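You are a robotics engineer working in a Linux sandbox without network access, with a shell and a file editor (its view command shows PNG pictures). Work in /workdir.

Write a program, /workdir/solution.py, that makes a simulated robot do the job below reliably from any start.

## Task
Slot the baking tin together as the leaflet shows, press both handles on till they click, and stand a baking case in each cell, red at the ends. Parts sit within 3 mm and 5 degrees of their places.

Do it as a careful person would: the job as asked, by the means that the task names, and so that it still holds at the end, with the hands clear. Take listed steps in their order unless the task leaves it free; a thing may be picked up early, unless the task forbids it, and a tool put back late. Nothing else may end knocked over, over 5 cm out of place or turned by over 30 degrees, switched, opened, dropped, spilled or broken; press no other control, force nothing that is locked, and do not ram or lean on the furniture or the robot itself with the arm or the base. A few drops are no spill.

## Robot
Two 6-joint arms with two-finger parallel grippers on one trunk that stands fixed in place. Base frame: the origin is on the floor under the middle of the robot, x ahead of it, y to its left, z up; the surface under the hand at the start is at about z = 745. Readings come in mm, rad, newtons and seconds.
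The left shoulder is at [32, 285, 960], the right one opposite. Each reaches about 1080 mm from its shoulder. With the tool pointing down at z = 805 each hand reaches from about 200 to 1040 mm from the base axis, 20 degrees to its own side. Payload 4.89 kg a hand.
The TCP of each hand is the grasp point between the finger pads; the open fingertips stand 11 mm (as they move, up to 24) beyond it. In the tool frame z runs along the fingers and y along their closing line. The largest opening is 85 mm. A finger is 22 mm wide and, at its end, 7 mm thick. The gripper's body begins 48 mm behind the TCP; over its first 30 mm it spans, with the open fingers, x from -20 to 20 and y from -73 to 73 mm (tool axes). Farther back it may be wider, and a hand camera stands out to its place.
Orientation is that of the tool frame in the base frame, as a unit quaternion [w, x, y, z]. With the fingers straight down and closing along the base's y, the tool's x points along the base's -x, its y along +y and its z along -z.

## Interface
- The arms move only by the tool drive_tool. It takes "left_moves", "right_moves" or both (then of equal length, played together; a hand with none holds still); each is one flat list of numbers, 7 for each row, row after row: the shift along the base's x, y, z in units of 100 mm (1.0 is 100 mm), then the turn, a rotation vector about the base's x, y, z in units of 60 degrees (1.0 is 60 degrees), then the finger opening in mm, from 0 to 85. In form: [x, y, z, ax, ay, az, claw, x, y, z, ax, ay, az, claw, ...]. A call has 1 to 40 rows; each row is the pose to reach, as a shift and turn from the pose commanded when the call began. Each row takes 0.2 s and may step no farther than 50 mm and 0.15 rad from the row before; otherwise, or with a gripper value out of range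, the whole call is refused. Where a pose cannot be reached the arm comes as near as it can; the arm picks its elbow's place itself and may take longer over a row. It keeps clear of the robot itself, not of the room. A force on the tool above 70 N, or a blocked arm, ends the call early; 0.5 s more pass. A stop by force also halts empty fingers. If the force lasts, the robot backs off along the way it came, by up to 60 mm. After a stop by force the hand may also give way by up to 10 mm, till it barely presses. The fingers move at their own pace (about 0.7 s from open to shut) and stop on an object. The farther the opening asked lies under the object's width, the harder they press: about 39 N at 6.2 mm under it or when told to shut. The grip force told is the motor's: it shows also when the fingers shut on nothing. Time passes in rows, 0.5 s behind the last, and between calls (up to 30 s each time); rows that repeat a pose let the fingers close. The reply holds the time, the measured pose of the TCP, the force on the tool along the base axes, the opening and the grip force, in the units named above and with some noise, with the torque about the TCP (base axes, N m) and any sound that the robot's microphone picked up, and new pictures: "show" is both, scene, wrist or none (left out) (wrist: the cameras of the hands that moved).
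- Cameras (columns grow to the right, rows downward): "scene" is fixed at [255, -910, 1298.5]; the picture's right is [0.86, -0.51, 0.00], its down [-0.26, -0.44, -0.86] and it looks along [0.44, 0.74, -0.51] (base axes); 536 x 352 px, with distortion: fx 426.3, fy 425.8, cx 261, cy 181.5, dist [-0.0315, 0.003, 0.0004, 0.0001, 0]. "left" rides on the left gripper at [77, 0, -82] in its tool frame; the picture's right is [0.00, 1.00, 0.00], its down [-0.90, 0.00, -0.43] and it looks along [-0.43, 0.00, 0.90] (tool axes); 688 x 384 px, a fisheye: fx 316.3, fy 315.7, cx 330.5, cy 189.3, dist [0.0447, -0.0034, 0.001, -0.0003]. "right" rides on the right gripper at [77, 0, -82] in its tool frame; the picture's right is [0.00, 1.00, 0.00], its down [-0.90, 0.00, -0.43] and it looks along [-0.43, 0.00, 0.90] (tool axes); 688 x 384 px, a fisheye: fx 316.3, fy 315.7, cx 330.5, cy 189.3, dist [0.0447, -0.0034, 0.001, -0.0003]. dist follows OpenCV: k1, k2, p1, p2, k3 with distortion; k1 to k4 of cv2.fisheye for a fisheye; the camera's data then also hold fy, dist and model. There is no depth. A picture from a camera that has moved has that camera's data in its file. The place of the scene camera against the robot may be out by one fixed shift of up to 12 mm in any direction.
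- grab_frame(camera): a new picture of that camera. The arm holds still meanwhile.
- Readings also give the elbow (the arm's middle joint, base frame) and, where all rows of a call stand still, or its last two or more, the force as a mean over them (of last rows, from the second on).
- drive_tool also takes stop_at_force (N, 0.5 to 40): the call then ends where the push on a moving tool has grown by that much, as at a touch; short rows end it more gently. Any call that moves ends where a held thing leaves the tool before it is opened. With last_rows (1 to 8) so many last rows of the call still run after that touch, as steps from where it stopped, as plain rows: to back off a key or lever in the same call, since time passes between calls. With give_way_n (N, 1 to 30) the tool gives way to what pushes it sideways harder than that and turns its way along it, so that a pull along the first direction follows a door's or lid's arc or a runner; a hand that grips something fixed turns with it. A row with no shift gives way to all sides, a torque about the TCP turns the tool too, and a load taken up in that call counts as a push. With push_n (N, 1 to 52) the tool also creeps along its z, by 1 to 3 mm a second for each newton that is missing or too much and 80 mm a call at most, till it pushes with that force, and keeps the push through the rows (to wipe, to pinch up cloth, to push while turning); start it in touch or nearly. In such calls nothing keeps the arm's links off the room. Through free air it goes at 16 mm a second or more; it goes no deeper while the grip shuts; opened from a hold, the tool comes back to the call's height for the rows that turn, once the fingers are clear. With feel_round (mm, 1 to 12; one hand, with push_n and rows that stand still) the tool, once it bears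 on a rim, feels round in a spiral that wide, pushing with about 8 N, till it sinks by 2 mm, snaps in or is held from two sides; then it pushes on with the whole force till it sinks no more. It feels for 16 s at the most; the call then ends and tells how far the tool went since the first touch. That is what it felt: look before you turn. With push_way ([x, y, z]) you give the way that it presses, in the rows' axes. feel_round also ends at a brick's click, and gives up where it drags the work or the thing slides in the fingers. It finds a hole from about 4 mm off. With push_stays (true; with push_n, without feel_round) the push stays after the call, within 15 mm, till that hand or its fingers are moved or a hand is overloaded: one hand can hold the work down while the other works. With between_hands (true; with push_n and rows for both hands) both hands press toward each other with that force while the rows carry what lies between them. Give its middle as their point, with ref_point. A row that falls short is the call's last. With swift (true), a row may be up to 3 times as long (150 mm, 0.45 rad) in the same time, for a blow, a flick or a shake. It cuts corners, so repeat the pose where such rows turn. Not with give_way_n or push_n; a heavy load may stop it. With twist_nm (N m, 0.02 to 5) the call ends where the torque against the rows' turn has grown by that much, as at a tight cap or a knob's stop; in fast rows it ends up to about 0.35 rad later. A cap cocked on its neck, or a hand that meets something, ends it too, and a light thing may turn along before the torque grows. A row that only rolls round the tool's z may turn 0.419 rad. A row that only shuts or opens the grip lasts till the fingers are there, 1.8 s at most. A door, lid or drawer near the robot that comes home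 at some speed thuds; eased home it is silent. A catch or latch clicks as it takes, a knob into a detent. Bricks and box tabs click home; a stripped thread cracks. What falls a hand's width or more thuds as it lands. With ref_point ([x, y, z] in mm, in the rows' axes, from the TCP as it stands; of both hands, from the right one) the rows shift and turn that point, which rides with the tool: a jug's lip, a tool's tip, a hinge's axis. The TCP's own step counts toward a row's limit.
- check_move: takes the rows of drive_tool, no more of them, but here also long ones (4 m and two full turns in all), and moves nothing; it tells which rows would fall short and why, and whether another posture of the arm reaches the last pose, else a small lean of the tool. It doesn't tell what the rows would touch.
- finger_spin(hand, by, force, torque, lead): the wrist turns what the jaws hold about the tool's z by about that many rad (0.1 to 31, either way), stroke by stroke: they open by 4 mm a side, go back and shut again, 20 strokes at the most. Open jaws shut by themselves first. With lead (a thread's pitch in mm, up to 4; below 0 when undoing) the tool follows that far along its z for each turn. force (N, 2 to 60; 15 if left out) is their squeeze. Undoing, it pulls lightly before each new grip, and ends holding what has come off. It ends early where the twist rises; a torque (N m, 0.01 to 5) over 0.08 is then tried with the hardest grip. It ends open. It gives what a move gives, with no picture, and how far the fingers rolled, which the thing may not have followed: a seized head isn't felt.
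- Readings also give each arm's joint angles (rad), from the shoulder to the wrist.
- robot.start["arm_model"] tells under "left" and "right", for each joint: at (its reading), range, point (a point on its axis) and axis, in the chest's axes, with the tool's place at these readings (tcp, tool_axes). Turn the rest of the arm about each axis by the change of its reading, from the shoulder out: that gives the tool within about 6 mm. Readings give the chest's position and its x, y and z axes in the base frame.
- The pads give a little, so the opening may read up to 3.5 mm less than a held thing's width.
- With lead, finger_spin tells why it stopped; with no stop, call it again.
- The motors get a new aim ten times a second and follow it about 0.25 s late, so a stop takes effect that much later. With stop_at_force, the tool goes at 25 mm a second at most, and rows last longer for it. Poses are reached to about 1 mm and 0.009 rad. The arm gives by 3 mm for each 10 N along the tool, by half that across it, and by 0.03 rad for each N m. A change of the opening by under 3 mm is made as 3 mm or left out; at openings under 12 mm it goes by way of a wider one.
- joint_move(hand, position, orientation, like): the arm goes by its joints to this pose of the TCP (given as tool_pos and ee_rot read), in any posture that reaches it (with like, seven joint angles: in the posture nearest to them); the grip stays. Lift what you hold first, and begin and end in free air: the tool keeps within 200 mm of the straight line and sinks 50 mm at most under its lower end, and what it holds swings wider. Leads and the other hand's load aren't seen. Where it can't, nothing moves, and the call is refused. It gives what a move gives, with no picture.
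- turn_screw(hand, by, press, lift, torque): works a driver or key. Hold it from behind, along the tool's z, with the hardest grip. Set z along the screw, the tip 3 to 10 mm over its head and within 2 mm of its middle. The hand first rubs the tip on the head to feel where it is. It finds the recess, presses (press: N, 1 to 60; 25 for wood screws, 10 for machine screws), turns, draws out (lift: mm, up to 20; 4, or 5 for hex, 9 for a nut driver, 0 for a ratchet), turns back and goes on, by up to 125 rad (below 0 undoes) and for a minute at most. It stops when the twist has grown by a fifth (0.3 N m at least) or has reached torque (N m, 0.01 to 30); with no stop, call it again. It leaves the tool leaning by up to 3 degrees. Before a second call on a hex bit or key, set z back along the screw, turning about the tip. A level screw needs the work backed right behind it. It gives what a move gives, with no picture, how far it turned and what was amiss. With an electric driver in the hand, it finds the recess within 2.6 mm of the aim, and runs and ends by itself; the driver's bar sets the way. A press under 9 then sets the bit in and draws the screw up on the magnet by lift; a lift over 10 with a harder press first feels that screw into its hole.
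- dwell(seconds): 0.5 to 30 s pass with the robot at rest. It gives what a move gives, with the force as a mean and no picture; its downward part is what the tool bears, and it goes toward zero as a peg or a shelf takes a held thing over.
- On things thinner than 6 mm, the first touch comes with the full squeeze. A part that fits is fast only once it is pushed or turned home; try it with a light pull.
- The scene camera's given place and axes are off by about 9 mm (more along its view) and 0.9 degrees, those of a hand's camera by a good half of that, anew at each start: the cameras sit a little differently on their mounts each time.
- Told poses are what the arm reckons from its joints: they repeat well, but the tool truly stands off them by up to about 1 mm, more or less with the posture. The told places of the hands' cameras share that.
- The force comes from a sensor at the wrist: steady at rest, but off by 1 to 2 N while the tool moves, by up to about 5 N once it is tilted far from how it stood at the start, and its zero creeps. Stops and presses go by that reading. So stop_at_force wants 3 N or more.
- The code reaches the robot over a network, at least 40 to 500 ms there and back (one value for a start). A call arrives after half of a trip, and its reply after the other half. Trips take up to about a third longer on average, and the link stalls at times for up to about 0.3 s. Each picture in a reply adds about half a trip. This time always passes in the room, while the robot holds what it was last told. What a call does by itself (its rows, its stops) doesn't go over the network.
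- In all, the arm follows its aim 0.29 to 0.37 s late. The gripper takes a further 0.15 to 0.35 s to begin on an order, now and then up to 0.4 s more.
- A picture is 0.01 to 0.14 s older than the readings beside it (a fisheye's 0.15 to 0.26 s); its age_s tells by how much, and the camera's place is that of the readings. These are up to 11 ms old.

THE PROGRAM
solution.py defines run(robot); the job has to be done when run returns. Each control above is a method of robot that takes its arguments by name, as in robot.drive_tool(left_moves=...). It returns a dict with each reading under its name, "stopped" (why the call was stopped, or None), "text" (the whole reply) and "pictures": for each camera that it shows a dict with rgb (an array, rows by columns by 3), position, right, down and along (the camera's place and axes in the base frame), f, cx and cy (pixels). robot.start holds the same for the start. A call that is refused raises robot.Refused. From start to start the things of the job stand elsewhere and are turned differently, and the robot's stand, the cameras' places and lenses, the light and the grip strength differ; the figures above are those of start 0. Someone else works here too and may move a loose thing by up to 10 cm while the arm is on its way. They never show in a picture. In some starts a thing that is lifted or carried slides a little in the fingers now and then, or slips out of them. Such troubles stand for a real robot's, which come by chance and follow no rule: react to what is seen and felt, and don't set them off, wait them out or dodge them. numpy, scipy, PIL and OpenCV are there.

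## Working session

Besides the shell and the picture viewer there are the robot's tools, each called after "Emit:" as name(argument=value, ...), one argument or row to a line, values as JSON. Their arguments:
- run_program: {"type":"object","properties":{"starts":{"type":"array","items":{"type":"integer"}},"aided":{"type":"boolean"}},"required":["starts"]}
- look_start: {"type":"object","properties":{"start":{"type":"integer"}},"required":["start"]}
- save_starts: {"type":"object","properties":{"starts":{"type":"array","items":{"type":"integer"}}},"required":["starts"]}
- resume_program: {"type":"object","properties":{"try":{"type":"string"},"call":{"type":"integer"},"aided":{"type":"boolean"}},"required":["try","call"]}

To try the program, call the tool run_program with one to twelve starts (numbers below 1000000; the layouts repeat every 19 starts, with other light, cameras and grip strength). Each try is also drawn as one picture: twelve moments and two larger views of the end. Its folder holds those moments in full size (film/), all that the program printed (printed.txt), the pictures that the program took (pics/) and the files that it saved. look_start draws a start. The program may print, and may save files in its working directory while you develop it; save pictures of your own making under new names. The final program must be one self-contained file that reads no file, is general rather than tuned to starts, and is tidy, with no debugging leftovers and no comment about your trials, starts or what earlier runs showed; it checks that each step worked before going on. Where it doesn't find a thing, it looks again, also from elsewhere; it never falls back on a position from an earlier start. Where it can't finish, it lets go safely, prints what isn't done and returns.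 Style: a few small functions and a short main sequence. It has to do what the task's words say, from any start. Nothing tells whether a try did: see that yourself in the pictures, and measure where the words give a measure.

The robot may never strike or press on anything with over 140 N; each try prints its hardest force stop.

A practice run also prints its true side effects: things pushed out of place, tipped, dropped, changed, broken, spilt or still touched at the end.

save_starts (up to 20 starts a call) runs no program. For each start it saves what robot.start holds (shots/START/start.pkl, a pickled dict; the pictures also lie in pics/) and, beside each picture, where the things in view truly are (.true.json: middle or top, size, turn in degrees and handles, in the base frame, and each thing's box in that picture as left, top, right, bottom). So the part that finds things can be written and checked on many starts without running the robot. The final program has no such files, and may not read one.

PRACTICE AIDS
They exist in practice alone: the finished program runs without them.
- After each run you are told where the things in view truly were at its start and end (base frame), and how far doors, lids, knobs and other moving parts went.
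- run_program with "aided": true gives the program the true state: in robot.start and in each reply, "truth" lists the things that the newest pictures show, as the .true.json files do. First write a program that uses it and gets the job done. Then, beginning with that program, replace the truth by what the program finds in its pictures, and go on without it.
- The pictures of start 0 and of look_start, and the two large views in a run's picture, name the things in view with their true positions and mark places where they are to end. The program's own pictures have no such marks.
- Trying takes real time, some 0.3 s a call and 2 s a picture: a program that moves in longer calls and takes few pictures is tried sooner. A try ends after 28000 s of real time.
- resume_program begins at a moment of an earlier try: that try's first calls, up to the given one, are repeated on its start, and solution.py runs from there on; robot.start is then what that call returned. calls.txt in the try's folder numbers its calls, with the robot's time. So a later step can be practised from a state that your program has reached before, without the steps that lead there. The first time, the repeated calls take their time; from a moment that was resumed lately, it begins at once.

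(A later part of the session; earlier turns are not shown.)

```bash
cd /workdir && cat src/a_head.py src/b_models.py
```

```text
"""Slot the divided baking tin together, press its handles on and fill its cells.

Every part is found by fitting a model of its edges to pictures from the hand cameras.
Lengths are in mm, poses are 4 x 4 matrices in the base frame unless a name says otherwise.
"""
from copy import copy
from dataclasses import dataclass, replace

import cv2
import numpy as np
from scipy.optimize import least_squares
from scipy.spatial.transform import Rotation

inv, norm = np.linalg.inv, np.linalg.norm


class Trouble(Exception):
    """A step that did not work."""


# ---------------------------------------------------------------- poses

def shift(x=0.0, y=0.0, z=0.0):
    pose = np.eye(4)
    pose[:3, 3] = x, y, z
    return pose


def turn(axis, degrees):
    pose = np.eye(4)
    pose[:3, :3] = Rotation.from_euler(axis, degrees, degrees=True).as_matrix()
    return pose


def nudged(poses, steps):
    """Poses moved by steps: a shift and a rotation vector about their own origins, in base axes."""
    steps = np.asarray(steps, float)
    out = np.array(np.broadcast_to(poses, steps.shape[:-1] + (4, 4)))
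    out[..., :3, :3] = Rotation.from_rotvec(steps[..., 3:]).as_matrix() @ out[..., :3, :3]
    out[..., :3, 3] += steps[..., :3]
    return out


def step_between(a, b):
    """The step that takes pose a to pose b."""
    return np.r_[b[:3, 3] - a[:3, 3], Rotation.from_matrix(b[:3, :3] @ a[:3, :3].T).as_rotvec()]


def carry(pose, points):
    return np.asarray(points, float) @ pose[:3, :3].T + pose[:3, 3]


def heading(pose):
    return np.degrees(np.arctan2(pose[1, 0], pose[0, 0]))


def lean(pose):
    return np.degrees(np.arccos(np.clip(pose[2, 2], -1, 1)))


def upright(pose):
    return shift(*pose[:3, 3]) @ turn("z", heading(pose))


def grid(*axes):
    return np.stack(np.meshgrid(*axes, indexing="ij"), -1).reshape(-1, len(axes)).astype(float)


# ---------------------------------------------------------------- models of the parts

# edges: rows of a point, a direction, the normals of the two faces that meet there, of which one must
#        face the eye, and of three planes that must all face it (zero where there is no such limit)
# boxes: solid blocks that hide what lies behind them; body: points that show the part's colour
@dataclass(eq=False)
class Model:
    name: str
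    colour: str
    edges: np.ndarray
    boxes: np.ndarray
    body: np.ndarray


FLOOR, PLATE_HEIGHT, POST_TOP, PEG_TOP = 3.0, 44.0, 47.0, 56.0
POST_X, POST_Y, PITCH = 120.0, 62.0, 58.0
CASE_WIDTH, CASE_FOOT, CASE_HEIGHT = 47.0, 39.0, 56.0
BAR, GRIP = (142.0, 14.0, 8.0), (79.0, 11.5, 22.6)


def prism(outline, low, high, taper=1.0, spacing=3.0):
    """Edge samples of an anticlockwise outline raised from low (scaled by taper) to high."""
    top = np.c_[outline, np.full(len(outline), high)]
    foot = np.c_[np.multiply(outline, taper), np.full(len(outline), low)]
    sides = np.cross(np.roll(top, -1, 0) - top, top - foot)
    sides /= norm(sides, axis=1, keepdims=True)
    lines = []
    for i in range(len(top)):
        lines += [(top[i - 1], top[i], sides[i - 1], (0, 0, 1)),
                  (foot[i - 1], foot[i], sides[i - 1], (0, 0, -1)),
                  (foot[i], top[i], sides[i - 1], sides[i])]
    rows = []
    for a, b, one, other in lines:
        count = round(norm(b - a) / spacing)
        rows += [(a + (b - a) * (k + 0.5) / count, (b - a) / norm(b - a), one, other) for k in range(count)]
    return np.pad(np.array(rows, float), ((0, 0), (0, 3), (0, 0)))


def rectangle(x0, x1, y0, y1):
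    return np.array([(x0, y0), (x1, y0), (x1, y1), (x0, y1)], float)


def moved_edges(edges, pose):
    out = edges @ pose[:3, :3].T
    out[:, 0] += pose[:3, 3]
    return out


def moved_boxes(boxes, pose):
    """Boxes under a pose that only mirrors them or turns them by right angles."""
    return np.sort(carry(pose, boxes), axis=1)


def base_model():
    """The tin's base; its origin lies on the table under its middle."""
    post = [(114, 56), (114, 50), (118.1, 50), (118.1, 56), (121.9, 56), (121.9, 50), (128, 50),
            (128, 70), (108, 70), (108, 63.9), (114, 63.9), (114, 60.1), (108, 60.1), (108, 56)]
    ring = np.radians(np.arange(0, 360, 45))
    peg = np.c_[POST_X + 3 * np.cos(ring), POST_Y + 3 * np.sin(ring)]
    corner = np.concatenate([prism(post, FLOOR, POST_TOP), prism(peg, PEG_TOP - 1.5, PEG_TOP - 0.5)])
    blocks = np.array([[(114, 50, 0), (128, 70, POST_TOP)], [(108, 56, 0), (128, 70, POST_TOP)]])
    mirrors = [np.diag([sx, sy, 1, 1]) for sx, sy in grid((-1, 1), (-1, 1))]
    edges = [prism(rectangle(-136, 136, -78, 78), 0, FLOOR)] + [moved_edges(corner, m) for m in mirrors]
    boxes = [[[(-136, -78, 0), (136, 78, FLOOR)]]] + [moved_boxes(blocks, m) for m in mirrors]
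    return Model("tin base", "grey", np.concatenate(edges), np.concatenate(boxes),
                 grid(np.linspace(-120, 120, 7), np.linspace(-66, 66, 4), [FLOOR]))


def plate_model(name, colour, length, top_notches, low_notches):
    """An upright plate along x; its origin is the middle of its lower edge."""
    end, high = length / 2, PLATE_HEIGHT
    notch = [(-3.9, 0), (-1.9, 2.5), (-1.9, 22), (1.9, 22), (1.9, 2.5), (3.9, 0)]
    outline = [(-end, 0)] + [(x + u, v) for x in low_notches for u, v in notch] + [(end, 0)]
    outline += [(end, high - 1.5), (end - 1.5, high)]
    outline += [(x - u, high - v) for x in top_notches[::-1] for u, v in notch]
    outline += [(1.5 - end, high), (-end, high - 1.5)]
    return Model(name, colour, moved_edges(prism(outline, -1.5, 1.5), turn("x", 90)),
                 np.array([[(-end, -1.5, 0), (end, 1.5, high)]]),
                 grid(np.linspace(5 - end, end - 5, 8), [0], (12, 25, 35)))


def handle_model():
    """A handle along x; its origin is the middle of its underside."""
    (length, width, thick), (grip, narrow, high) = BAR, GRIP
    ring = np.radians(np.arange(0, -360, -45))
    edges = [prism(rectangle(-length / 2, length / 2, -width / 2, width / 2), 0, thick),
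             prism(rectangle(-grip / 2, grip / 2, -narrow / 2, narrow / 2), thick, high)]
    for y in (-POST_Y, POST_Y):
        hole = prism(np.c_[y + 3.3 * np.cos(ring), 3.3 * np.sin(ring)], 0, thick)
        hole = hole[abs(hole[:, 1, 2]) < 0.5]
        hole[:, 2] = hole[:, 3]
        edges.append(hole)
    boxes = np.array([[(-length / 2, -width / 2, 0), (length / 2, width / 2, thick)],
                      [(-grip / 2, -narrow / 2, 0), (grip / 2, narrow / 2, high)]])
    body = np.r_[grid(np.linspace(-67, 67, 12), (-3, 3), [4]), grid(np.linspace(-36, 36, 8), [0], (12, 18))]
    return Model("handle", "black", np.concatenate(edges), boxes, body)


def case_model(colour):
    """A hollow baking case with rounded corners; its origin is the middle of its foot."""
    half, taper = CASE_WIDTH / 2, CASE_FOOT / CASE_WIDTH
    quarters = [turn("z", angle) for angle in (0, 90, 180, 270)]
    outline = np.concatenate([carry(q, [(half, half - 3.5, 0), (half - 3.5, half, 0)])[:, :2] for q in quarters])
    outer = prism(outline, 0, CASE_HEIGHT, taper)
    rising = outer[:, 1, 2] > 0.5
    silhouettes = [outer[rising][:, rows] * np.c_[[1, 1, 1, 1, -1, 0, 0]] for rows in ([0, 1, 2, 2, 3, 5, 6], [0, 1, 3, 3, 2, 5, 6])]
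    floor = prism(outline * (taper - 0.04), 0, 1.2, spacing=3)
    floor = floor[floor[:, 3, 2] > 0.5]
    mouth = rectangle(1 - half, half - 1, 1 - half, half - 1)
    rays = np.c_[mouth, np.full(4, CASE_HEIGHT)] - floor[:, :1]
    floor[:, 2:] = np.cross(rays, np.roll(rays, -1, 1))[:, [0, 0, 1, 2, 3]]
    body = np.r_[grid((-15, 0, 15), (-15, 0, 15), [5]), grid((-19, 0, 19), (-19, 0, 19), (28, 52))]
    return Model(colour + " baking case", colour, np.concatenate([outer[~rising], *silhouettes, floor]),
                 np.array([[(-19, -19, 1), (19, 19, 52)]], float), body)


def fingers_model():
    """The two pads of an open gripper, in the tool frame."""
    outline = [(-10.8, -26.4), (10.8, -26.4), (10.8, 7.5), (8.3, 10.8), (-8.3, 10.8), (-10.8, 7.5)]
    pad = moved_edges(prism(outline, 42.65, 49.4, spacing=1.5), turn("x", 90))
    pad = pad[(pad[:, 0, 0] < 10.7) | (pad[:, 0, 2] < 7.4)]
    return Model("fingers", "black", np.concatenate([pad, moved_edges(pad, np.diag([1, -1, 1, 1]))]),
                 np.zeros((0, 2, 3)), grid((-6, 6), (-43, 43), (-20, -8, 4)))


def joined(model, part, place):
    """The model with a part fixed to it."""
    return replace(model, edges=np.concatenate([model.edges, moved_edges(part.edges, place)]),
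                   boxes=np.concatenate([model.boxes, moved_boxes(part.boxes, place)]))


FINGERS, BASE, HANDLE = fingers_model(), base_model(), handle_model()
CREAM_CASE, RED_CASE = case_model("cream"), case_model("red")
CROSSINGS = (-PITCH, 0, PITCH)
LONG_WALL = plate_model("long wall", "grey", 226, CROSSINGS, ())
SHORT_WALL = plate_model("short wall", "grey", 110, (0,), ())
LONG_DIVIDER = plate_model("long divider", "gold", 260, CROSSINGS, (-POST_X, POST_X))
SHORT_DIVIDER = plate_model("short divider", "gold", 144, (), (-POST_Y, 0, POST_Y))


PLATES, CASES = (LONG_WALL, SHORT_WALL, LONG_DIVIDER, SHORT_DIVIDER), (CREAM_CASE, RED_CASE)

SEAT, ACROSS = 4.0, turn("z", 90)
STEPS = ([(LONG_WALL, shift(0, y, SEAT)) for y in (-POST_Y, POST_Y)]
         + [(SHORT_WALL, shift(x, 0, SEAT) @ ACROSS) for x in (-POST_X, POST_X)]
         + [(LONG_DIVIDER, shift(0, 0, SEAT))]
         + [(SHORT_DIVIDER, shift(x, 0, SEAT) @ ACROSS) for x in CROSSINGS]
         + [(HANDLE, shift(x, 0, SEAT + PLATE_HEIGHT) @ ACROSS) for x in (-POST_X, POST_X)]
         + [(CREAM_CASE, shift(x, y, SEAT)) for x, y in grid((-29, 29), (-31, 31))]
         + [(RED_CASE, shift(x, y, SEAT)) for x, y in grid((-87.5, 87.5), (-31, 31))])


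def twins(model):
    """The turns that leave a part looking the same."""
    return [turn("z", angle) for angle in range(0, 360, 90 if model in CASES else 180)]


def middle(model, pose):
    return carry(pose, model.boxes[0].mean(0))
```

```bash
cd /workdir && cat src/c_vision.py src/c_vision2.py
```

```text
# ---------------------------------------------------------------- pictures

def sample(image, pixels, how=cv2.INTER_LINEAR):
    """The image's values at any array of pixel places; zero outside of it."""
    flat = pixels.reshape(-1, 2).astype(np.float32)
    padded = np.resize(flat, (len(flat) // 1000 + 1, 1000, 2))
    values = cv2.remap(image, padded, None, how).reshape(-1, *image.shape[2:])
    return values[:len(flat)].reshape(pixels.shape[:-1] + image.shape[2:])


def hidden(eye, points, boxes, margin=0.3):
    """Which points lie behind or inside one of the boxes, shrunk by the margin."""
    rays = (points - eye)[:, None] + 1e-9
    a, b = (boxes[:, 0] + margin - eye) / rays, (boxes[:, 1] - margin - eye) / rays
    enter, leave = np.minimum(a, b).max(2), np.maximum(a, b).min(2)
    return ((enter < leave) & (enter < 1) & (leave > 0)).any(1)


def fingertip(gap):
    """How far the fingertips stand beyond the TCP at this opening."""
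    return np.interp(gap, (0, 20, 40, 60, 85), (24, 23.7, 22, 18.5, 11))


def gripper_boxes(gap):
    """Blocks that cover the fingers and their links, in the tool frame."""
    tip, inner = fingertip(gap), gap / 2
    one = np.array([[(-11, inner, tip - 45), (11, inner + 8, tip)],
                    [(-11, inner, tip - 45), (11, inner + 13, tip - 15)],
                    [(-14, inner - 4, tip - 60), (14, inner + 30, tip - 42)],
                    [(-20, max(inner - 22, 0), -90), (20, inner + 32, tip - 55)]])
    return np.concatenate([one, moved_boxes(one, np.diag([1, -1, 1, 1]))])


class View:
    """A picture from a hand camera at tool @ camera; the gripper is masked out if its opening is given."""

    def __init__(self, picture, tool, camera, gap, white):
        self.picture, self.tool, self.pose, self.gap, self.white = picture, tool, tool @ camera, gap, white
        tone = cv2.GaussianBlur(np.log(picture["rgb"].astype(np.float32) + 20), (0, 0), 0.6)
        tone = 2 * tone - tone.mean(2, keepdims=True)
        self.slopes = [cv2.Scharr(tone, -1, dx, 1 - dx) / 32 for dx in (1, 0)]
        self.clear = self.clear_mask()
        self.tinted = self.clear * (cv2.blur(picture["rgb"][..., 1], (3, 3)) < 240)    # not washed out by glare
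        self.maps = {}

    def pixels(self, local):
        """Fisheye projection of points in the camera's frame."""
        p = self.picture
        radius = np.hypot(local[..., 0], local[..., 1]) + 1e-9
        angle = np.minimum(np.arctan2(radius, local[..., 2]), 1.5)
        scale = angle * np.polyval([*p["dist"][::-1], 1], angle * angle) / radius
        return local[..., :2] * scale[..., None] * (p["f"], p["fy"]) + (p["cx"], p["cy"])

    def project(self, points):
        return self.pixels(carry(inv(self.pose), points))

    def clear_mask(self):
        """1 where the picture shows the room, 0 on the gripper and beyond the lens's circle."""
        mask = (cv2.blur(self.picture["rgb"].max(2), (5, 5)) > 4).astype(np.float32)
        mask[:, 60:-60] = 1
        for low, high in () if self.gap is None else gripper_boxes(self.gap):
            points = carry(self.tool, grid(*np.linspace(low, high, 4).T))
            cv2.fillConvexPoly(mask, cv2.convexHull(self.project(points).astype(np.int32)), 0)
        return cv2.erode(mask, np.ones((7, 7)), borderValue=0)

    def tints(self):
        """Log red over green and green over blue, less those of grey, and log brightness."""
        tone = np.log(cv2.GaussianBlur(self.picture["rgb"].astype(np.float32), (0, 0), 1) + 4)
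        return tone[..., 0] - tone[..., 1] - self.white[0], tone[..., 1] - tone[..., 2] - self.white[1], tone[..., 1]

    def colour(self, name):
        """How well each pixel matches a named colour, from 0 to 1."""
        if name not in self.maps:
            rg, gb, light = self.tints()
            margins = {"wood": (rg + gb - 0.18, rg + 0.02),
                       "grey": (0.22 - rg, 0.22 - gb, rg + 0.12, light - 3.0),
                       "black": (0.12 - rg, 0.12 - gb, (5.0 - light) / 4),
                       "gold": (gb - 0.36, gb - rg - 0.12),
                       "red": (rg - gb - 0.3, rg - 0.4),
                       "cream": (gb - 0.06, 0.19 - rg, gb - rg + 0.02, 0.36 - gb, light - 3.5)}[name]
            self.maps[name] = np.clip(0.5 + np.min(margins, 0) / 0.08, 0, 1) * self.tinted
        return self.maps[name]

    def without(self, model, pose):
        """The same picture with the edges of a known thing wiped out."""
        wiped, mask = copy(self), np.ones_like(self.clear)
        edges = self.visible_edges(model, pose)
        ends = self.project(carry(pose, edges[:, :1] + edges[:, 1:2] * [[-1.5], [1.5]]))
        cv2.polylines(mask, list(np.rint(ends).astype(np.int32)), False, 0, 3)
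        wiped.slopes, wiped.maps = [slope * mask[..., None] for slope in self.slopes], {}
        return wiped

    def visible_edges(self, model, pose):
        eye = carry(inv(pose), self.pose[:3, 3])
        edges = model.edges[in_sight(model.edges, eye[None])[0]]
        return edges[edges[:, 6].any(1) | ~hidden(eye, edges[:, 0], model.boxes)]

    def edge_field(self, blur):
        """Edge strength times the cosine and sine of twice the edge normal's angle, spread by blur pixels."""
        if blur not in self.maps:
            gx, gy = self.slopes
            field = np.dstack([(gx * gx - gy * gy).mean(2), 2 * (gx * gy).mean(2)])
            field *= (self.clear / ((gx * gx + gy * gy).mean(2) + 0.05 ** 2))[..., None]
            field = cv2.GaussianBlur(field, (0, 0), blur) * max(1, blur / 1.5)
            self.maps[blur] = field / np.maximum(1, norm(field, axis=2, keepdims=True))
        return self.maps[blur]


# ---------------------------------------------------------------- fitting a model to pictures

FLAT, UPRIGHT, FREE = [0, 1, 5], [0, 1, 2, 5], [0, 1, 2, 3, 4, 5]
COARSE, FINE = (5, 5, 3, 3, 3, 1.5, 1.5, 1, 1), (3, 3, 1.5, 1, 1)    # blurs in pixels
RANDOM = np.random.default_rng(0)


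def reach_of(model):
    """How far the model's points move for a unit of each of a step's six numbers."""
    return np.r_[np.ones(3), np.full(3, norm(model.edges[:, 0], axis=1).mean())]


def in_sight(edges, eyes):
    """For each eye, which edges face it."""
    normals = edges[:, 2:].transpose(1, 2, 0)
    front = eyes @ normals >= (normals * edges[:, 0].T).sum(1, keepdims=True)
    return front[:2].any(0) & front[2:].all(0)


def rate(views, model, poses, blur):
    """For each pose, how well the model's edges and colour agree with the pictures, from 0 to 1."""
    edges = model.edges[RANDOM.permutation(len(model.edges))[:240]]
    total = weight = 0
    for view in views:
        local = inv(view.pose) @ poses
        axes, origin = local[:, :3, :3].transpose(0, 2, 1), local[:, None, :3, 3]
        eye = -(axes @ local[:, :3, 3:])[..., 0]
        at = view.pixels(edges[:, 0] @ axes + origin)
        dx, dy = np.moveaxis(view.pixels((edges[:, 0] + edges[:, 1]) @ axes + origin) - at, -1, 0)
        field = sample(view.edge_field(blur), at)
        match = (field[..., 0] * (dy * dy - dx * dx) - field[..., 1] * 2 * dx * dy) / (dx * dx + dy * dy + 1e-6)
        seen = in_sight(edges, eye) * sample(view.clear, at)
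        inside = view.pixels(model.body @ axes + origin)
        colour = sample(view.colour(model.colour), inside).sum(1) / (sample(view.tinted, inside).sum(1) + 1)
        total += (match * seen).sum(1) * 0.7 + colour * seen.sum(1) * 0.3
        weight += seen.sum(1)
    return total / (weight + 20)


def search(views, model, seeds, free, blurs, width=30):
    """Climb from so many of the best seeds while the edges are sharpened; the poses found, best first."""
    def rated(poses, blur):
        return np.concatenate([rate(views, model, poses[i:i + 500], blur) for i in range(0, len(poses), 500)])

    poses = np.asarray(seeds)
    scores, spread = rated(poses, blurs[0]), np.isin(range(6), free) / reach_of(model)
    for count, blur in zip(np.geomspace(width, 8, len(blurs)).astype(int), blurs):
        poses = poses[np.argsort(-scores)[:count]]
        steps = RANDOM.normal(0, 0.7 * blur, (len(poses), max(400 // len(poses), 14), 6)) * spread
        steps[:, 0] = 0
        trials = nudged(np.repeat(poses, steps.shape[1], 0), steps.reshape(-1, 6))
        scores = rated(trials, blur).reshape(len(poses), -1)
        poses = trials.reshape(len(poses), -1, 4, 4)[np.arange(len(poses)), scores.argmax(1)]
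        scores = scores.max(1)
    return poses[np.argsort(-scores)]


def edge_offsets(view, model, pose, span, screens):
    """For the model's edge samples in sight: how far along its normal the nearest edge in the
    picture lies (pixels), that edge's weight, and how each of a step's numbers moves the sample."""
    edges = view.visible_edges(model, pose)
    points = carry(pose, edges[:, 0])
    at = view.project(points)
    along = view.project(carry(pose, edges[:, 0] + edges[:, 1])) - at
    keep = (sample(view.clear, at) > 0.9) & (norm(along, axis=1) > 0.2)
    keep &= sample(view.tinted, at[:, None] + grid((-2, 2), (-2, 2))).any(1)
    for frame, boxes in screens:
        keep &= ~hidden(carry(inv(frame), view.pose[:3, 3]), carry(inv(frame), points), boxes, -1.0)
    points, at, along = points[keep], at[keep], along[keep] / norm(along[keep], axis=1, keepdims=True)
    normal = along[:, ::-1] * (1, -1)
    ticks = np.arange(-span - 1, span + 1.1, 0.5)
    strip = (at[:, None] + ticks[:, None] * normal[:, None])[None] + np.multiply.outer((-1, 0, 1), along)[:, :, None]
    gx, gy = (sample(slope, strip, cv2.INTER_CUBIC).mean(0) for slope in view.slopes)
    across = norm(gx * normal[:, None, :1] + gy * normal[:, None, 1:], axis=2)
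    askew = norm(gx * along[:, None, :1] + gy * along[:, None, 1:], axis=2)
    before, mid, after = across[:, :-2], across[:, 1:-1], across[:, 2:]
    offsets = ticks[1:-1] + 0.25 * (before - after) / np.minimum(before - 2 * mid + after, -1e-9)
    strength = np.maximum(mid - askew[:, 1:-1], 0) ** 2
    weights = (mid >= before) & (mid > after)
    weights = weights * strength / (strength + 0.05 ** 2)
    best = (np.arange(len(at)), (weights / (1 + (2 * offsets / span) ** 2)).argmax(1))
    moves = np.stack([((view.project(points + axis) - at) * normal).sum(1) for axis in np.eye(3)], 1)
    return np.clip(offsets[best], -span, span), weights[best], np.c_[moves, np.cross(points - pose[:3, 3], moves)]


def refine(views, model, pose, free, screens=()):
    """Fit the pose to a fraction of a pixel; also gives the share of the edges in sight that were found."""
    damping = np.diag(0.05 * reach_of(model)[free] ** 2)
    for span in (4, 3, 2, 2):
        offsets, weights, moves = map(np.concatenate, zip(*(edge_offsets(v, model, pose, span, screens) for v in views)))
        moves, step = moves[:, free], np.zeros(6)
        for _ in range(6):
            misses = offsets - moves @ step[free]
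            trust = weights / (1 + (misses / (0.3 * span)) ** 2) ** 2
            step[free] = np.linalg.solve(moves.T * trust @ moves + damping, moves.T @ (trust * offsets))
        pose = nudged(pose, step)
    return pose, (weights * (abs(misses) < 1)).sum() / (len(weights) + 10)


# ---------------------------------------------------------------- finding things on the table

TABLE, BOARD, CELL = 745.0, 10.0, 3.0
PLAN = np.stack(np.meshgrid(np.arange(240, 930, CELL), np.arange(-720, 720, CELL), indexing="ij"), -1)


def edge_plan(views, height):
    """A map of the edges that all views agree on at that height; a value's phase is twice the edge's heading."""
    points = np.dstack([PLAN, np.full(PLAN.shape[:2], height)])
    total = weight = 0
    for view in views:
        at = view.project(points)
        ahead = np.gradient(at, axis=0) @ (1, 1j)
        seen = sample(view.clear, at) * abs(ahead) ** 2
        total += seen * -(sample(view.edge_field(1), at) @ (1, -1j)) * (ahead / abs(ahead)) ** 2
        weight += seen
    return total / (weight + 1)


def footprints(plan, size, count, z):
    """The places and headings where the outline of a rectangle best fits the map, as (score, pose)."""
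    half = np.divide(size, 2)
    radius = int(norm(half + 15) / CELL) + 1
    ticks = np.arange(-radius, radius + 1) * CELL
    best, angles = np.zeros(plan.shape), np.zeros(plan.shape)
    for angle in np.arange(-90, 90, min(10, 400 / size[0])):
        beyond = abs(grid(ticks, ticks) @ turn("z", angle)[:2, :2]) - half
        sides = np.exp(-beyond[:, ::-1] ** 2 / 8) * np.select([beyond < 0, beyond < 15], [1, -0.4])
        kernel = (sides @ (1, -1)).reshape(len(ticks), -1) / sides.clip(0).sum()
        match = cv2.filter2D((plan * np.exp(-2j * np.radians(angle))).real, -1, kernel, borderType=cv2.BORDER_CONSTANT)
        angles[match > best] = angle
        best = np.maximum(best, match)
    found = []
    for _ in range(count):
        index = np.unravel_index(best.argmax(), best.shape)
        found.append((best[index], shift(*PLAN[index], z) @ turn("z", angles[index])))
        best[(abs((PLAN - PLAN[index]) @ found[-1][1][:2, :2]) < np.maximum(half, 12)).all(2)] = 0
    return found


def fit(views, model, seeds, free, screens=(), blurs=COARSE, width=30):
    """The best pose near the seeds, and the share of its edges that were found."""
    fits = [refine(views, model, pose, free, screens) for pose in search(views, model, seeds, free, blurs, width)[:3]]
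    poses, shares = map(np.array, zip(*fits))
    return fits[np.argmax(shares + 2 * rate(views, model, poses, 1))]


def fitted_camera(views, base_poses, fingers_seen):
    """The camera's place on the tool, and the base's pose, that best explain several views."""
    points, pads = BASE.edges[::25, 0], FINGERS.edges[::8, 0]
    seen = [view.project(carry(pose, points)) for view, pose in zip(views, base_poses)]
    first, pads_at = inv(views[0].tool) @ views[0].pose, views[0].pixels(carry(fingers_seen, pads))

    def poses(x):
        return nudged(first, x[:6]), nudged(upright(base_poses[0]), np.r_[x[6:9], 0, 0, x[9]])

    def misses(x):
        camera, base = poses(x)
        rows = [view.pixels(carry(inv(view.tool @ camera) @ base, points)) - at for view, at in zip(views, seen)]
        return np.r_[np.ravel(rows), 2 * np.ravel(views[0].pixels(carry(inv(camera), pads)) - pads_at)]

    result = least_squares(misses, np.zeros(10), loss="soft_l1", x_scale="jac")
    return *poses(result.x), np.median(abs(result.fun))


def nearest(views, model, pose, count=4):
    """The views that show most of the model."""
    points = carry(pose, model.body)
    shown = [sample(v.clear, v.project(points)).mean() / norm(v.pose[:3, 3] - pose[:3, 3]) ** 2 for v in views]
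    return [views[i] for i in np.argsort(shown)[::-1][:count] if shown[i] > 0] or views[:1]


def resting(model, rest):
    """The model turned by rest, set down on z = 0 round the origin; also its footprint and that outline's height."""
    edges = moved_edges(model.edges, rest)
    low, high = edges[:, 0].min(0), edges[:, 0].max(0)
    rim = (edges[:, 2:4, 2].max(1) > 0.9) & (abs(edges[:, 1, 2]) < 0.2) & ~edges[:, 6].any(1)
    return shift(*(-(low + high)[:2] / 2), -low[2]) @ rest, (high - low)[:2], np.median(edges[rim, 0, 2]) - low[2]


def share_of(views, colour, points):
    """How many of the points show that colour."""
    at = [view.project(points) for view in views]
    shown = sum(sample(view.colour(colour), pixels).sum() for view, pixels in zip(views, at))
    return shown / (sum(sample(view.tinted, pixels).sum() for view, pixels in zip(views, at)) + 1)


def loose_fit(views, model, seeds, screens=()):
    """The pose near the seeds and how sure it is; the part counts as tipped only if that fits clearly better."""
    level, tipped = (fit(views, model, seeds, free, screens) for free in (UPRIGHT, FREE))
    pose, share = tipped if tipped[1] > level[1] + (0.06 if model in PLATES else 0.02) else level
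    return pose, share * min(1, share_of(views, model.colour, carry(pose, model.body)) + 0.35)


def find(views, model, rests, heights, count):
    """Where the views show the model resting in one of these ways at one of these heights, as (pose, share)."""
    found = []
    for rest in rests:
        rest, size, rim = resting(model, rest)
        for _, spot in (item for z in heights for item in footprints(edge_plan(views, z + rim), size, count, z)):
            seeds = [spot @ twin @ rest for twin in twins(model)]
            near = nearest(views, model, seeds[0])
            around = carry(spot, grid((-1, 0, 1), (-1, 0, 1), [0]) * np.r_[size / 2 + 35, 0])
            if share_of(near, model.colour, carry(seeds[0], model.body)) > 0.3 and share_of(near, "wood", around) > 0.5:
                found.append(fit(near, model, seeds, UPRIGHT) if model in PLATES else loose_fit(near, model, seeds))
    return sorted(found, key=lambda item: -item[1])


def turned_over(model, pose):
    """Seeds round the pose for the ways up that are easily taken for one another."""
    centre = shift(*model.boxes[0].mean(0))
    turns = [turn("x", angle) for angle in ((0, 180) if model in PLATES else (0, 90, 180, 270))]
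    turns += [turn("y", angle) for angle in (90, 270) if model in CASES]
    return [pose @ centre @ shift(x) @ way @ inv(centre) for way in turns for x in range(-18, 19, 6)]


def scattered(model, point, count=40000):
    """Random poses in which a dropped part may have come to rest round a point of the table."""
    angles = RANDOM.normal(0, (28, 14, 0), (count, 3)) * (RANDOM.random((count, 1)) < 0.6)
    angles += np.c_[RANDOM.choice((0, 90), count), np.zeros(count), RANDOM.uniform(0, 360, count)]
    poses = np.tile(np.eye(4), (count, 1, 1))
    poses[:, :3, :3] = Rotation.from_euler("xyz", angles, degrees=True).as_matrix()
    corners = grid(*model.boxes[0].T) @ poses[:, :3, :3].transpose(0, 2, 1)
    lifts = RANDOM.random(count) * RANDOM.choice((14, 14, 58), count) - corners[..., 2].min(1)
    poses[:, :3, 3] = point + np.c_[RANDOM.normal(0, 55, (count, 2)) - corners.mean(1)[:, :2], lifts]
    return poses


def find_fallen(views, model, point, screens):
    """Where the views show the model in any pose round the point, as (pose, share)."""
    found = []
    for _ in range(4):
        pose, share = fit(views, model, scattered(model, point), FREE, screens, (5, 5) + COARSE, 400)
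        pose, share = fit(views, model, turned_over(model, pose), FREE, screens, FINE)
        colour = share_of(views, model.colour, carry(pose, model.body))
        note("  fallen", ps(pose), middle(model, pose), share, colour)
        if share > 0.36 and colour > 0.45 and carry(pose, model.edges[:, 0])[:, 2].min() > point[2] - 5:
            found.append((pose, share))
        views = [view.without(model, pose) for view in views]
    return found
```

```bash
cd /workdir && cat src/d_hands.py src/e_bench.py
```

```text
# ---------------------------------------------------------------- the hands

DOWN = turn("y", 180)
OPEN = 85.0
CLEAR = 88.0    # nothing that is worked with stands this high over the table


def pointing(yaw=0.0, tilt=0.0):
    """The tool's orientation: fingers down, tipped away from the camera's side by tilt, turned by yaw."""
    return turn("z", yaw) @ turn("y", -tilt) @ DOWN


def swing_of(tool):
    """The rotation vector that tips the fingers from straight down to the tool's direction."""
    axis = np.cross((0, 0, -1), tool[:3, 2])
    return axis / (norm(axis) + 1e-12) * np.arctan2(norm(axis), -tool[2, 2])


def yaw_of(tool):
    """How far the tool is turned from having its camera on the robot's side."""
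    return heading(nudged(tool, np.r_[0, 0, 0, -swing_of(tool)]) @ DOWN)


class Hand:
    """One arm with its gripper and camera. Both hands share one dict of the latest readings."""

    def __init__(self, robot, side, readings):
        self.robot, self.side, self.readings = robot, side, readings
        self.sign, self.claw, self.white = 1 if side == "left" else -1, OPEN, (-0.04, 0.0)
        picture = robot.start["pictures"][side]
        told = shift(*picture["position"])
        told[:3, :3] = Rotation.from_matrix(np.c_[picture["right"], picture["down"], picture["along"]]).as_matrix()
        self.aim, self.camera = self.pose, inv(self.pose) @ told
        self.shoulder = carry(shift(*readings["chest position"]), robot.start["arm_model"][side]["point"][1])
        self.load = self.held = self.source = None    # the part in the fingers, its pose there, and where it lay
        self.sounds = ""

    @property
    def pose(self):
        pose = shift(*self.readings[self.side + "_tool_pos"])
        pose[:3, :3] = Rotation.from_quat(np.roll(self.readings[self.side + "_ee_rot"], -1)).as_matrix()
        return pose

    @property
    def gap(self):
        return self.readings[self.side + "_finger_gap"]

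    @property
    def holding(self):
        return self.gap > self.claw + 1.3 and self.readings[self.side + "_gripper_force"] > 2

    def path(self, start, end, pace):
        """Evenly spaced poses up to end that turn the wrist the way round that its joint allows."""
        ends = []
        for tool in (start, end):
            x, y = tool[:2, 3] - self.shoulder[:2]
            ahead = np.degrees(np.arctan2(y, x))
            ends.append(np.r_[tool[:3, 3], swing_of(tool), np.radians(ahead + (yaw_of(tool) - ahead + 180) % 360 - 180)])
        change = ends[1] - ends[0]
        count = int(max(norm(change[:3]) / pace, (norm(change[3:6]) + abs(change[6])) / min(0.14, pace / 150))) + 1
        return [nudged(pointing(np.degrees(row[6])), row[:6]) for row in np.linspace(*ends, count + 1)[1:]]

    def drive(self, poses, **options):
        """Play the poses as rows and keep track of the pose commanded; gives the reason for a stop, if any."""
        for first in range(0, len(poses), 40):
            part = poses[first:first + 40]
            steps = [step_between(self.aim, pose) / np.repeat((100, np.pi / 3), 3) for pose in part]
            options[self.side + "_moves"] = [float(value) for step in steps for value in (*step, self.claw)]
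            reply = self.robot.drive_tool(**options)
            self.readings.update(reply)
            self.sounds += reply.get("heard") or ""
            stopped, miss = reply["stopped"], step_between(part[-1], self.pose)
            arrived = not stopped and "out of reach" not in reply["text"]
            self.aim = nudged(part[-1], miss / 5 * (norm(miss[:3]) < 2)) if arrived else self.pose
            if self.load and not self.holding:
                lost, self.load = self.load, None
                raise Trouble(f"the {lost.name} slipped out of the fingers")
            if stopped:
                return stopped
        return None

    def go(self, *targets, pace=45.0):
        """Move through free air and come to rest."""
        poses = [self.aim]
        for target in targets:
            poses += self.path(poses[-1], target, pace)
        stopped = self.drive(poses[1:] + poses[-1:] * 2)
        if stopped:
            raise Trouble(stopped)

    def travel(self, target, height):
        """Go up to at least that height, across and down to the target."""
        ends = [self.aim.copy(), target.copy()]
        for end in ends:
            end[2, 3] = max(end[2, 3], height)
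        self.go(*ends, target, pace=30.0 if self.load else 45.0)

    def arrive(self, target, height):
        self.travel(target, height)
        miss = step_between(target, self.pose)
        if norm(miss[:3]) > 2.5 or norm(miss[3:]) > 0.03:
            raise Trouble(f"the {self.side} hand cannot reach {target[:3, 3].round()}")

    def feel(self, target, force, pace=2.0):
        """Creep towards the target until the tool meets that force; gives the distance left."""
        self.drive(self.path(self.aim, target, pace), stop_at_force=force)
        return norm(step_between(self.pose, target)[:3])

    def grip(self, claw):
        self.claw, self.load = claw, None
        self.drive([self.aim] * 3)

    def screens(self):
        """What the hand's load hides from the camera."""
        return [(self.pose @ self.held, self.load.boxes)] if self.load else []

    def picture(self):
        picture = self.robot.grab_frame(camera=self.side)["pictures"][self.side]
        return View(picture, self.pose, self.camera, self.gap, self.white)

    def look(self, point, distance, yaw, tilt, height):
        """A picture with the point in its middle, or as near to that as the arm reaches."""
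        tool = pointing(yaw, tilt)
        lens = tool @ self.camera
        self.travel(shift(*(point - lens[:3, 3] - distance * lens[:3, 2])) @ tool, height)
        return self.picture()

    def look_round(self, point):
        """Pictures of the point from four sides."""
        self.claw = OPEN
        return [self.look(point, *angle, 0) for angle in ((310, 0, 15), (290, 80, -5), (330, 0, -25), (290, -80, -5))]

    def rise(self, height):
        if self.aim[2, 3] < height - 1:
            self.go(shift(z=height - self.aim[2, 3]) @ self.aim, pace=10)

    def park(self):
        home = shift(480, 520 * self.sign, 1040) @ DOWN
        if norm(step_between(home, self.pose)) > 5:
            self.travel(home, 1000)
# ---------------------------------------------------------------- what stands where

def facing(yaw, period=180):
    """The equivalent heading nearest to straight ahead."""
    return (yaw + period / 2) % period - period / 2


def overview(hand):
    """Pictures of this hand's half of the table."""
    hand.claw, tool, views = OPEN, pointing(-90 * hand.sign, -20), []
    for x, y in ((650, 500), (520, 380), (660, 250), (520, 120), (660, -20)):
        hand.travel(shift(*((x, y * hand.sign, 1150) - (tool @ hand.camera)[:3, 3])) @ tool, 1040)
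        views.append(hand.picture())
    return views


def calibrate(hand):
    """Find how the camera sits on the tool, from the fingers and from views round the tin's base; gives the base's pose."""
    for attempt in range(3):
        found = find(overview(hand), BASE, [np.eye(4)], [TABLE], 6)
        if not found or found[0][1] < 0.42:
            continue
        base, camera = found[0][0], hand.camera
        views = hand.look_round(carry(base, (0, 0, 13)))
        poses = [fit([view], BASE, [upright(base)], UPRIGHT)[0] for view in views]
        seeds = [shift(*offset) for offset in grid(*[range(-12, 13, 4)] * 3)]
        for _ in range(2):
            fingers, _ = fit([View(v.picture, np.eye(4), camera, None, v.white) for v in views], FINGERS, seeds, FREE)
            poses = [refine([view], BASE, pose, FREE)[0] for view, pose in zip(views, poses)]
            camera, base, miss = fitted_camera(views, poses, inv(camera) @ fingers)
            views = [View(v.picture, v.tool, camera, v.gap, v.white) for v in views]
            poses, seeds = [base] * len(views), [np.eye(4)]
        shares = [refine([view], BASE, base, FLAT)[1] for view in views]
        note("calibrated", hand.side, ps(base), miss, np.array(shares))
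        if miss < 0.5 and min(shares) > 0.4:
            tints = np.concatenate([sample(np.dstack((*v.tints(), v.clear)), v.project(carry(base, BASE.body))) for v in views])
            hand.camera, hand.white = camera, hand.white + np.median(tints[(tints[:, 2] < 5.45) & (tints[:, 3] > 0.9), :2], 0)
            return base
    raise Trouble("the tin's base was not found")


def rests_of(model):
    """The ways in which a part can rest on a level top."""
    return [np.eye(4), turn("x", 86 if model in CASES else 90)]


def seeds_at(model, pose):
    """Poses from which to start fitting a part that was seen roughly there."""
    if model in PLATES:
        return [pose @ shift(x) for x in (-8, 0, 8)]
    axes = pose[:2, :3] * (1, 1, 1) if model in CASES else pose[:2, :1]
    x, y = axes[:, norm(axes, axis=0).argmax()]
    spot = shift(*middle(model, pose)) @ turn("z", np.degrees(np.arctan2(y, x)))
    tips = [turn("x", angle) @ shift(*-model.boxes[0].mean(0)) for angle in (0, 22, 88)]
    offsets = grid((-7, 0, 7), (-7, 0, 7), (-7, 0, 7))
    return [pose] + [spot @ shift(*offset) @ twin @ tip for offset in offsets for twin in twins(model) for tip in tips]


def overlap(one, other):
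    """Whether two sightings, each (model, pose), take up the same room."""
    return any((abs(carry(inv(a[1]), middle(*b)) - a[0].boxes[0].mean(0)) < np.ptp(a[0].boxes[0], axis=0) / 2 + 7).all()
               for a, b in ((one, other), (other, one)))


class Bench:
    """The hands, the tin as built so far, and where loose parts were seen."""

    def __init__(self, robot):
        readings = dict(robot.start)
        self.hands = [Hand(robot, side, readings) for side in ("left", "right")]
        self.busy, self.tin, self.pose = self.hands[0], BASE, shift(z=TABLE)
        self.loose, self.snags = [], np.zeros((0, 3))

    def set_up(self):
        first, second = (calibrate(self.use(hand)) for hand in self.hands)
        self.pose = shift(z=(first[2, 3] - second[2, 3]) / 2) @ second

    @property
    def table(self):
        return self.pose[2, 3]

    def other(self, hand):
        return self.hands[hand is self.hands[0]]

    def use(self, hand):
        self.other(hand).park()
        self.busy = hand
        return hand

    def hand_for(self, part, goal):
        """The hand on the part's side, unless the other reaches both poses much more easily."""
        def stretch(hand):
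            far = [norm(pose[:2, 3] - hand.shoulder[:2]) for pose in (part, goal)]
            return far[0] + 10 * max(max(far) - 830, 0)
        return self.use(min(self.hands, key=stretch))

    def height(self, hand):
        """The TCP's height at which the hand and its load pass over everything."""
        points = carry(hand.held, hand.load.edges[:, 0]) if hand.load else np.zeros((1, 3))
        return self.table + CLEAR + max(24, points[:, 2].max(), -(points @ hand.aim[2, :3]).min())

    def survey(self, wanted):
        """Look over the whole table for the wanted kind of part and for those that stand round it."""
        views = [view for hand in self.hands for view in overview(self.use(hand))]
        self.loose = []
        for model in PLATES[PLATES.index(wanted):] if wanted in PLATES else (HANDLE, *CASES):
            rests, lifts = (rests_of(model)[:1], [BOARD]) if model in PLATES else (rests_of(model), [0, BOARD])
            for pose, share in find(views, model, rests, self.table + np.array(lifts), 20):
                inside = (abs(carry(inv(self.pose), middle(model, pose))[:2]) < (130, 70)).all()
                if share > 0.42 and not inside and not any(overlap((model, pose), seen) for seen in self.loose if seen[0] is model):
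                    self.loose.append((model, pose))
                    note("  seen", model.name, ps(pose), share)

    def close_views(self, hand, model, pose):
        """A picture from either side of a part."""
        hand.claw = OPEN
        yaw = 0 if model in CASES else facing(heading(pose))
        spot = shift(*middle(model, pose)) @ turn("z", yaw)
        return [hand.look(carry(spot, (0, y, 0)), 235, yaw, 0, self.height(hand)) for y in (-45, 45)]

    def inspect(self, hand, model, pose):
        """Look closely at a sighting; gives the true poses of the parts of that kind there, and of their neighbours."""
        views = self.close_views(hand, model, pose)
        close = [seen for seen in self.loose if seen[1] is pose
                 or model not in PLATES and norm(middle(*seen) - middle(model, pose)) < 100]
        self.loose = [seen for seen in self.loose if not any(seen is other for other in close)]
        found = []
        for kind, rough in close:
            exact, share = loose_fit(views, kind, seeds_at(kind, rough))
            note("  close", kind.name, ps(exact), share)
            if share > 0.52 and not any(overlap((kind, exact), seen) for seen in found):
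                found.append((kind, exact))
        self.loose = found + [seen for seen in self.loose if not any(overlap(seen, other) for other in found)]
        return [exact for kind, exact in found if kind is model]

    def obstacles(self, pose):
        """Points on everything known, save the part at that pose."""
        things = [seen for seen in self.loose if seen[1] is not pose] + [(self.tin, self.pose)]
        return np.concatenate([self.snags] + [carry(at, model.edges[:, 0]) for model, at in things])

    def watch_tin(self, hand, stand):
        """Measure the tin's pose from the tool pose stand (in the tin's frame), following it if it has been moved."""
        for attempt in range(4):
            hand.travel(self.pose @ stand, self.height(hand))
            view, before = hand.picture(), self.pose
            seeds = [before, search([view], self.tin, [before], FLAT, (3, 1.5, 1))[0]]
            self.pose, share = max((refine([view], self.tin, seed, FLAT, hand.screens()) for seed in seeds), key=lambda f: f[1])
            note("  tin", ps(self.pose), share)
            if share < 0.45:
                views = [hand.look(before[:3, 3] + (-30, y, 0), 380, 0, 0, self.height(hand)) for y in (-50, 50)]
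                steps = grid(range(-120, 121, 8), range(-120, 121, 8), [0], [0], [0], np.radians(range(-60, 61, 4)))
                self.pose, share = fit(views, self.tin, nudged(before, steps), FLAT, hand.screens())
                note("  tin sought", ps(self.pose), share)
                self.pose = self.pose if share > 0.4 else before
            elif norm(self.pose[:3, 3] - before[:3, 3]) < 10:
                return view
        raise Trouble("the tin was not found")
```

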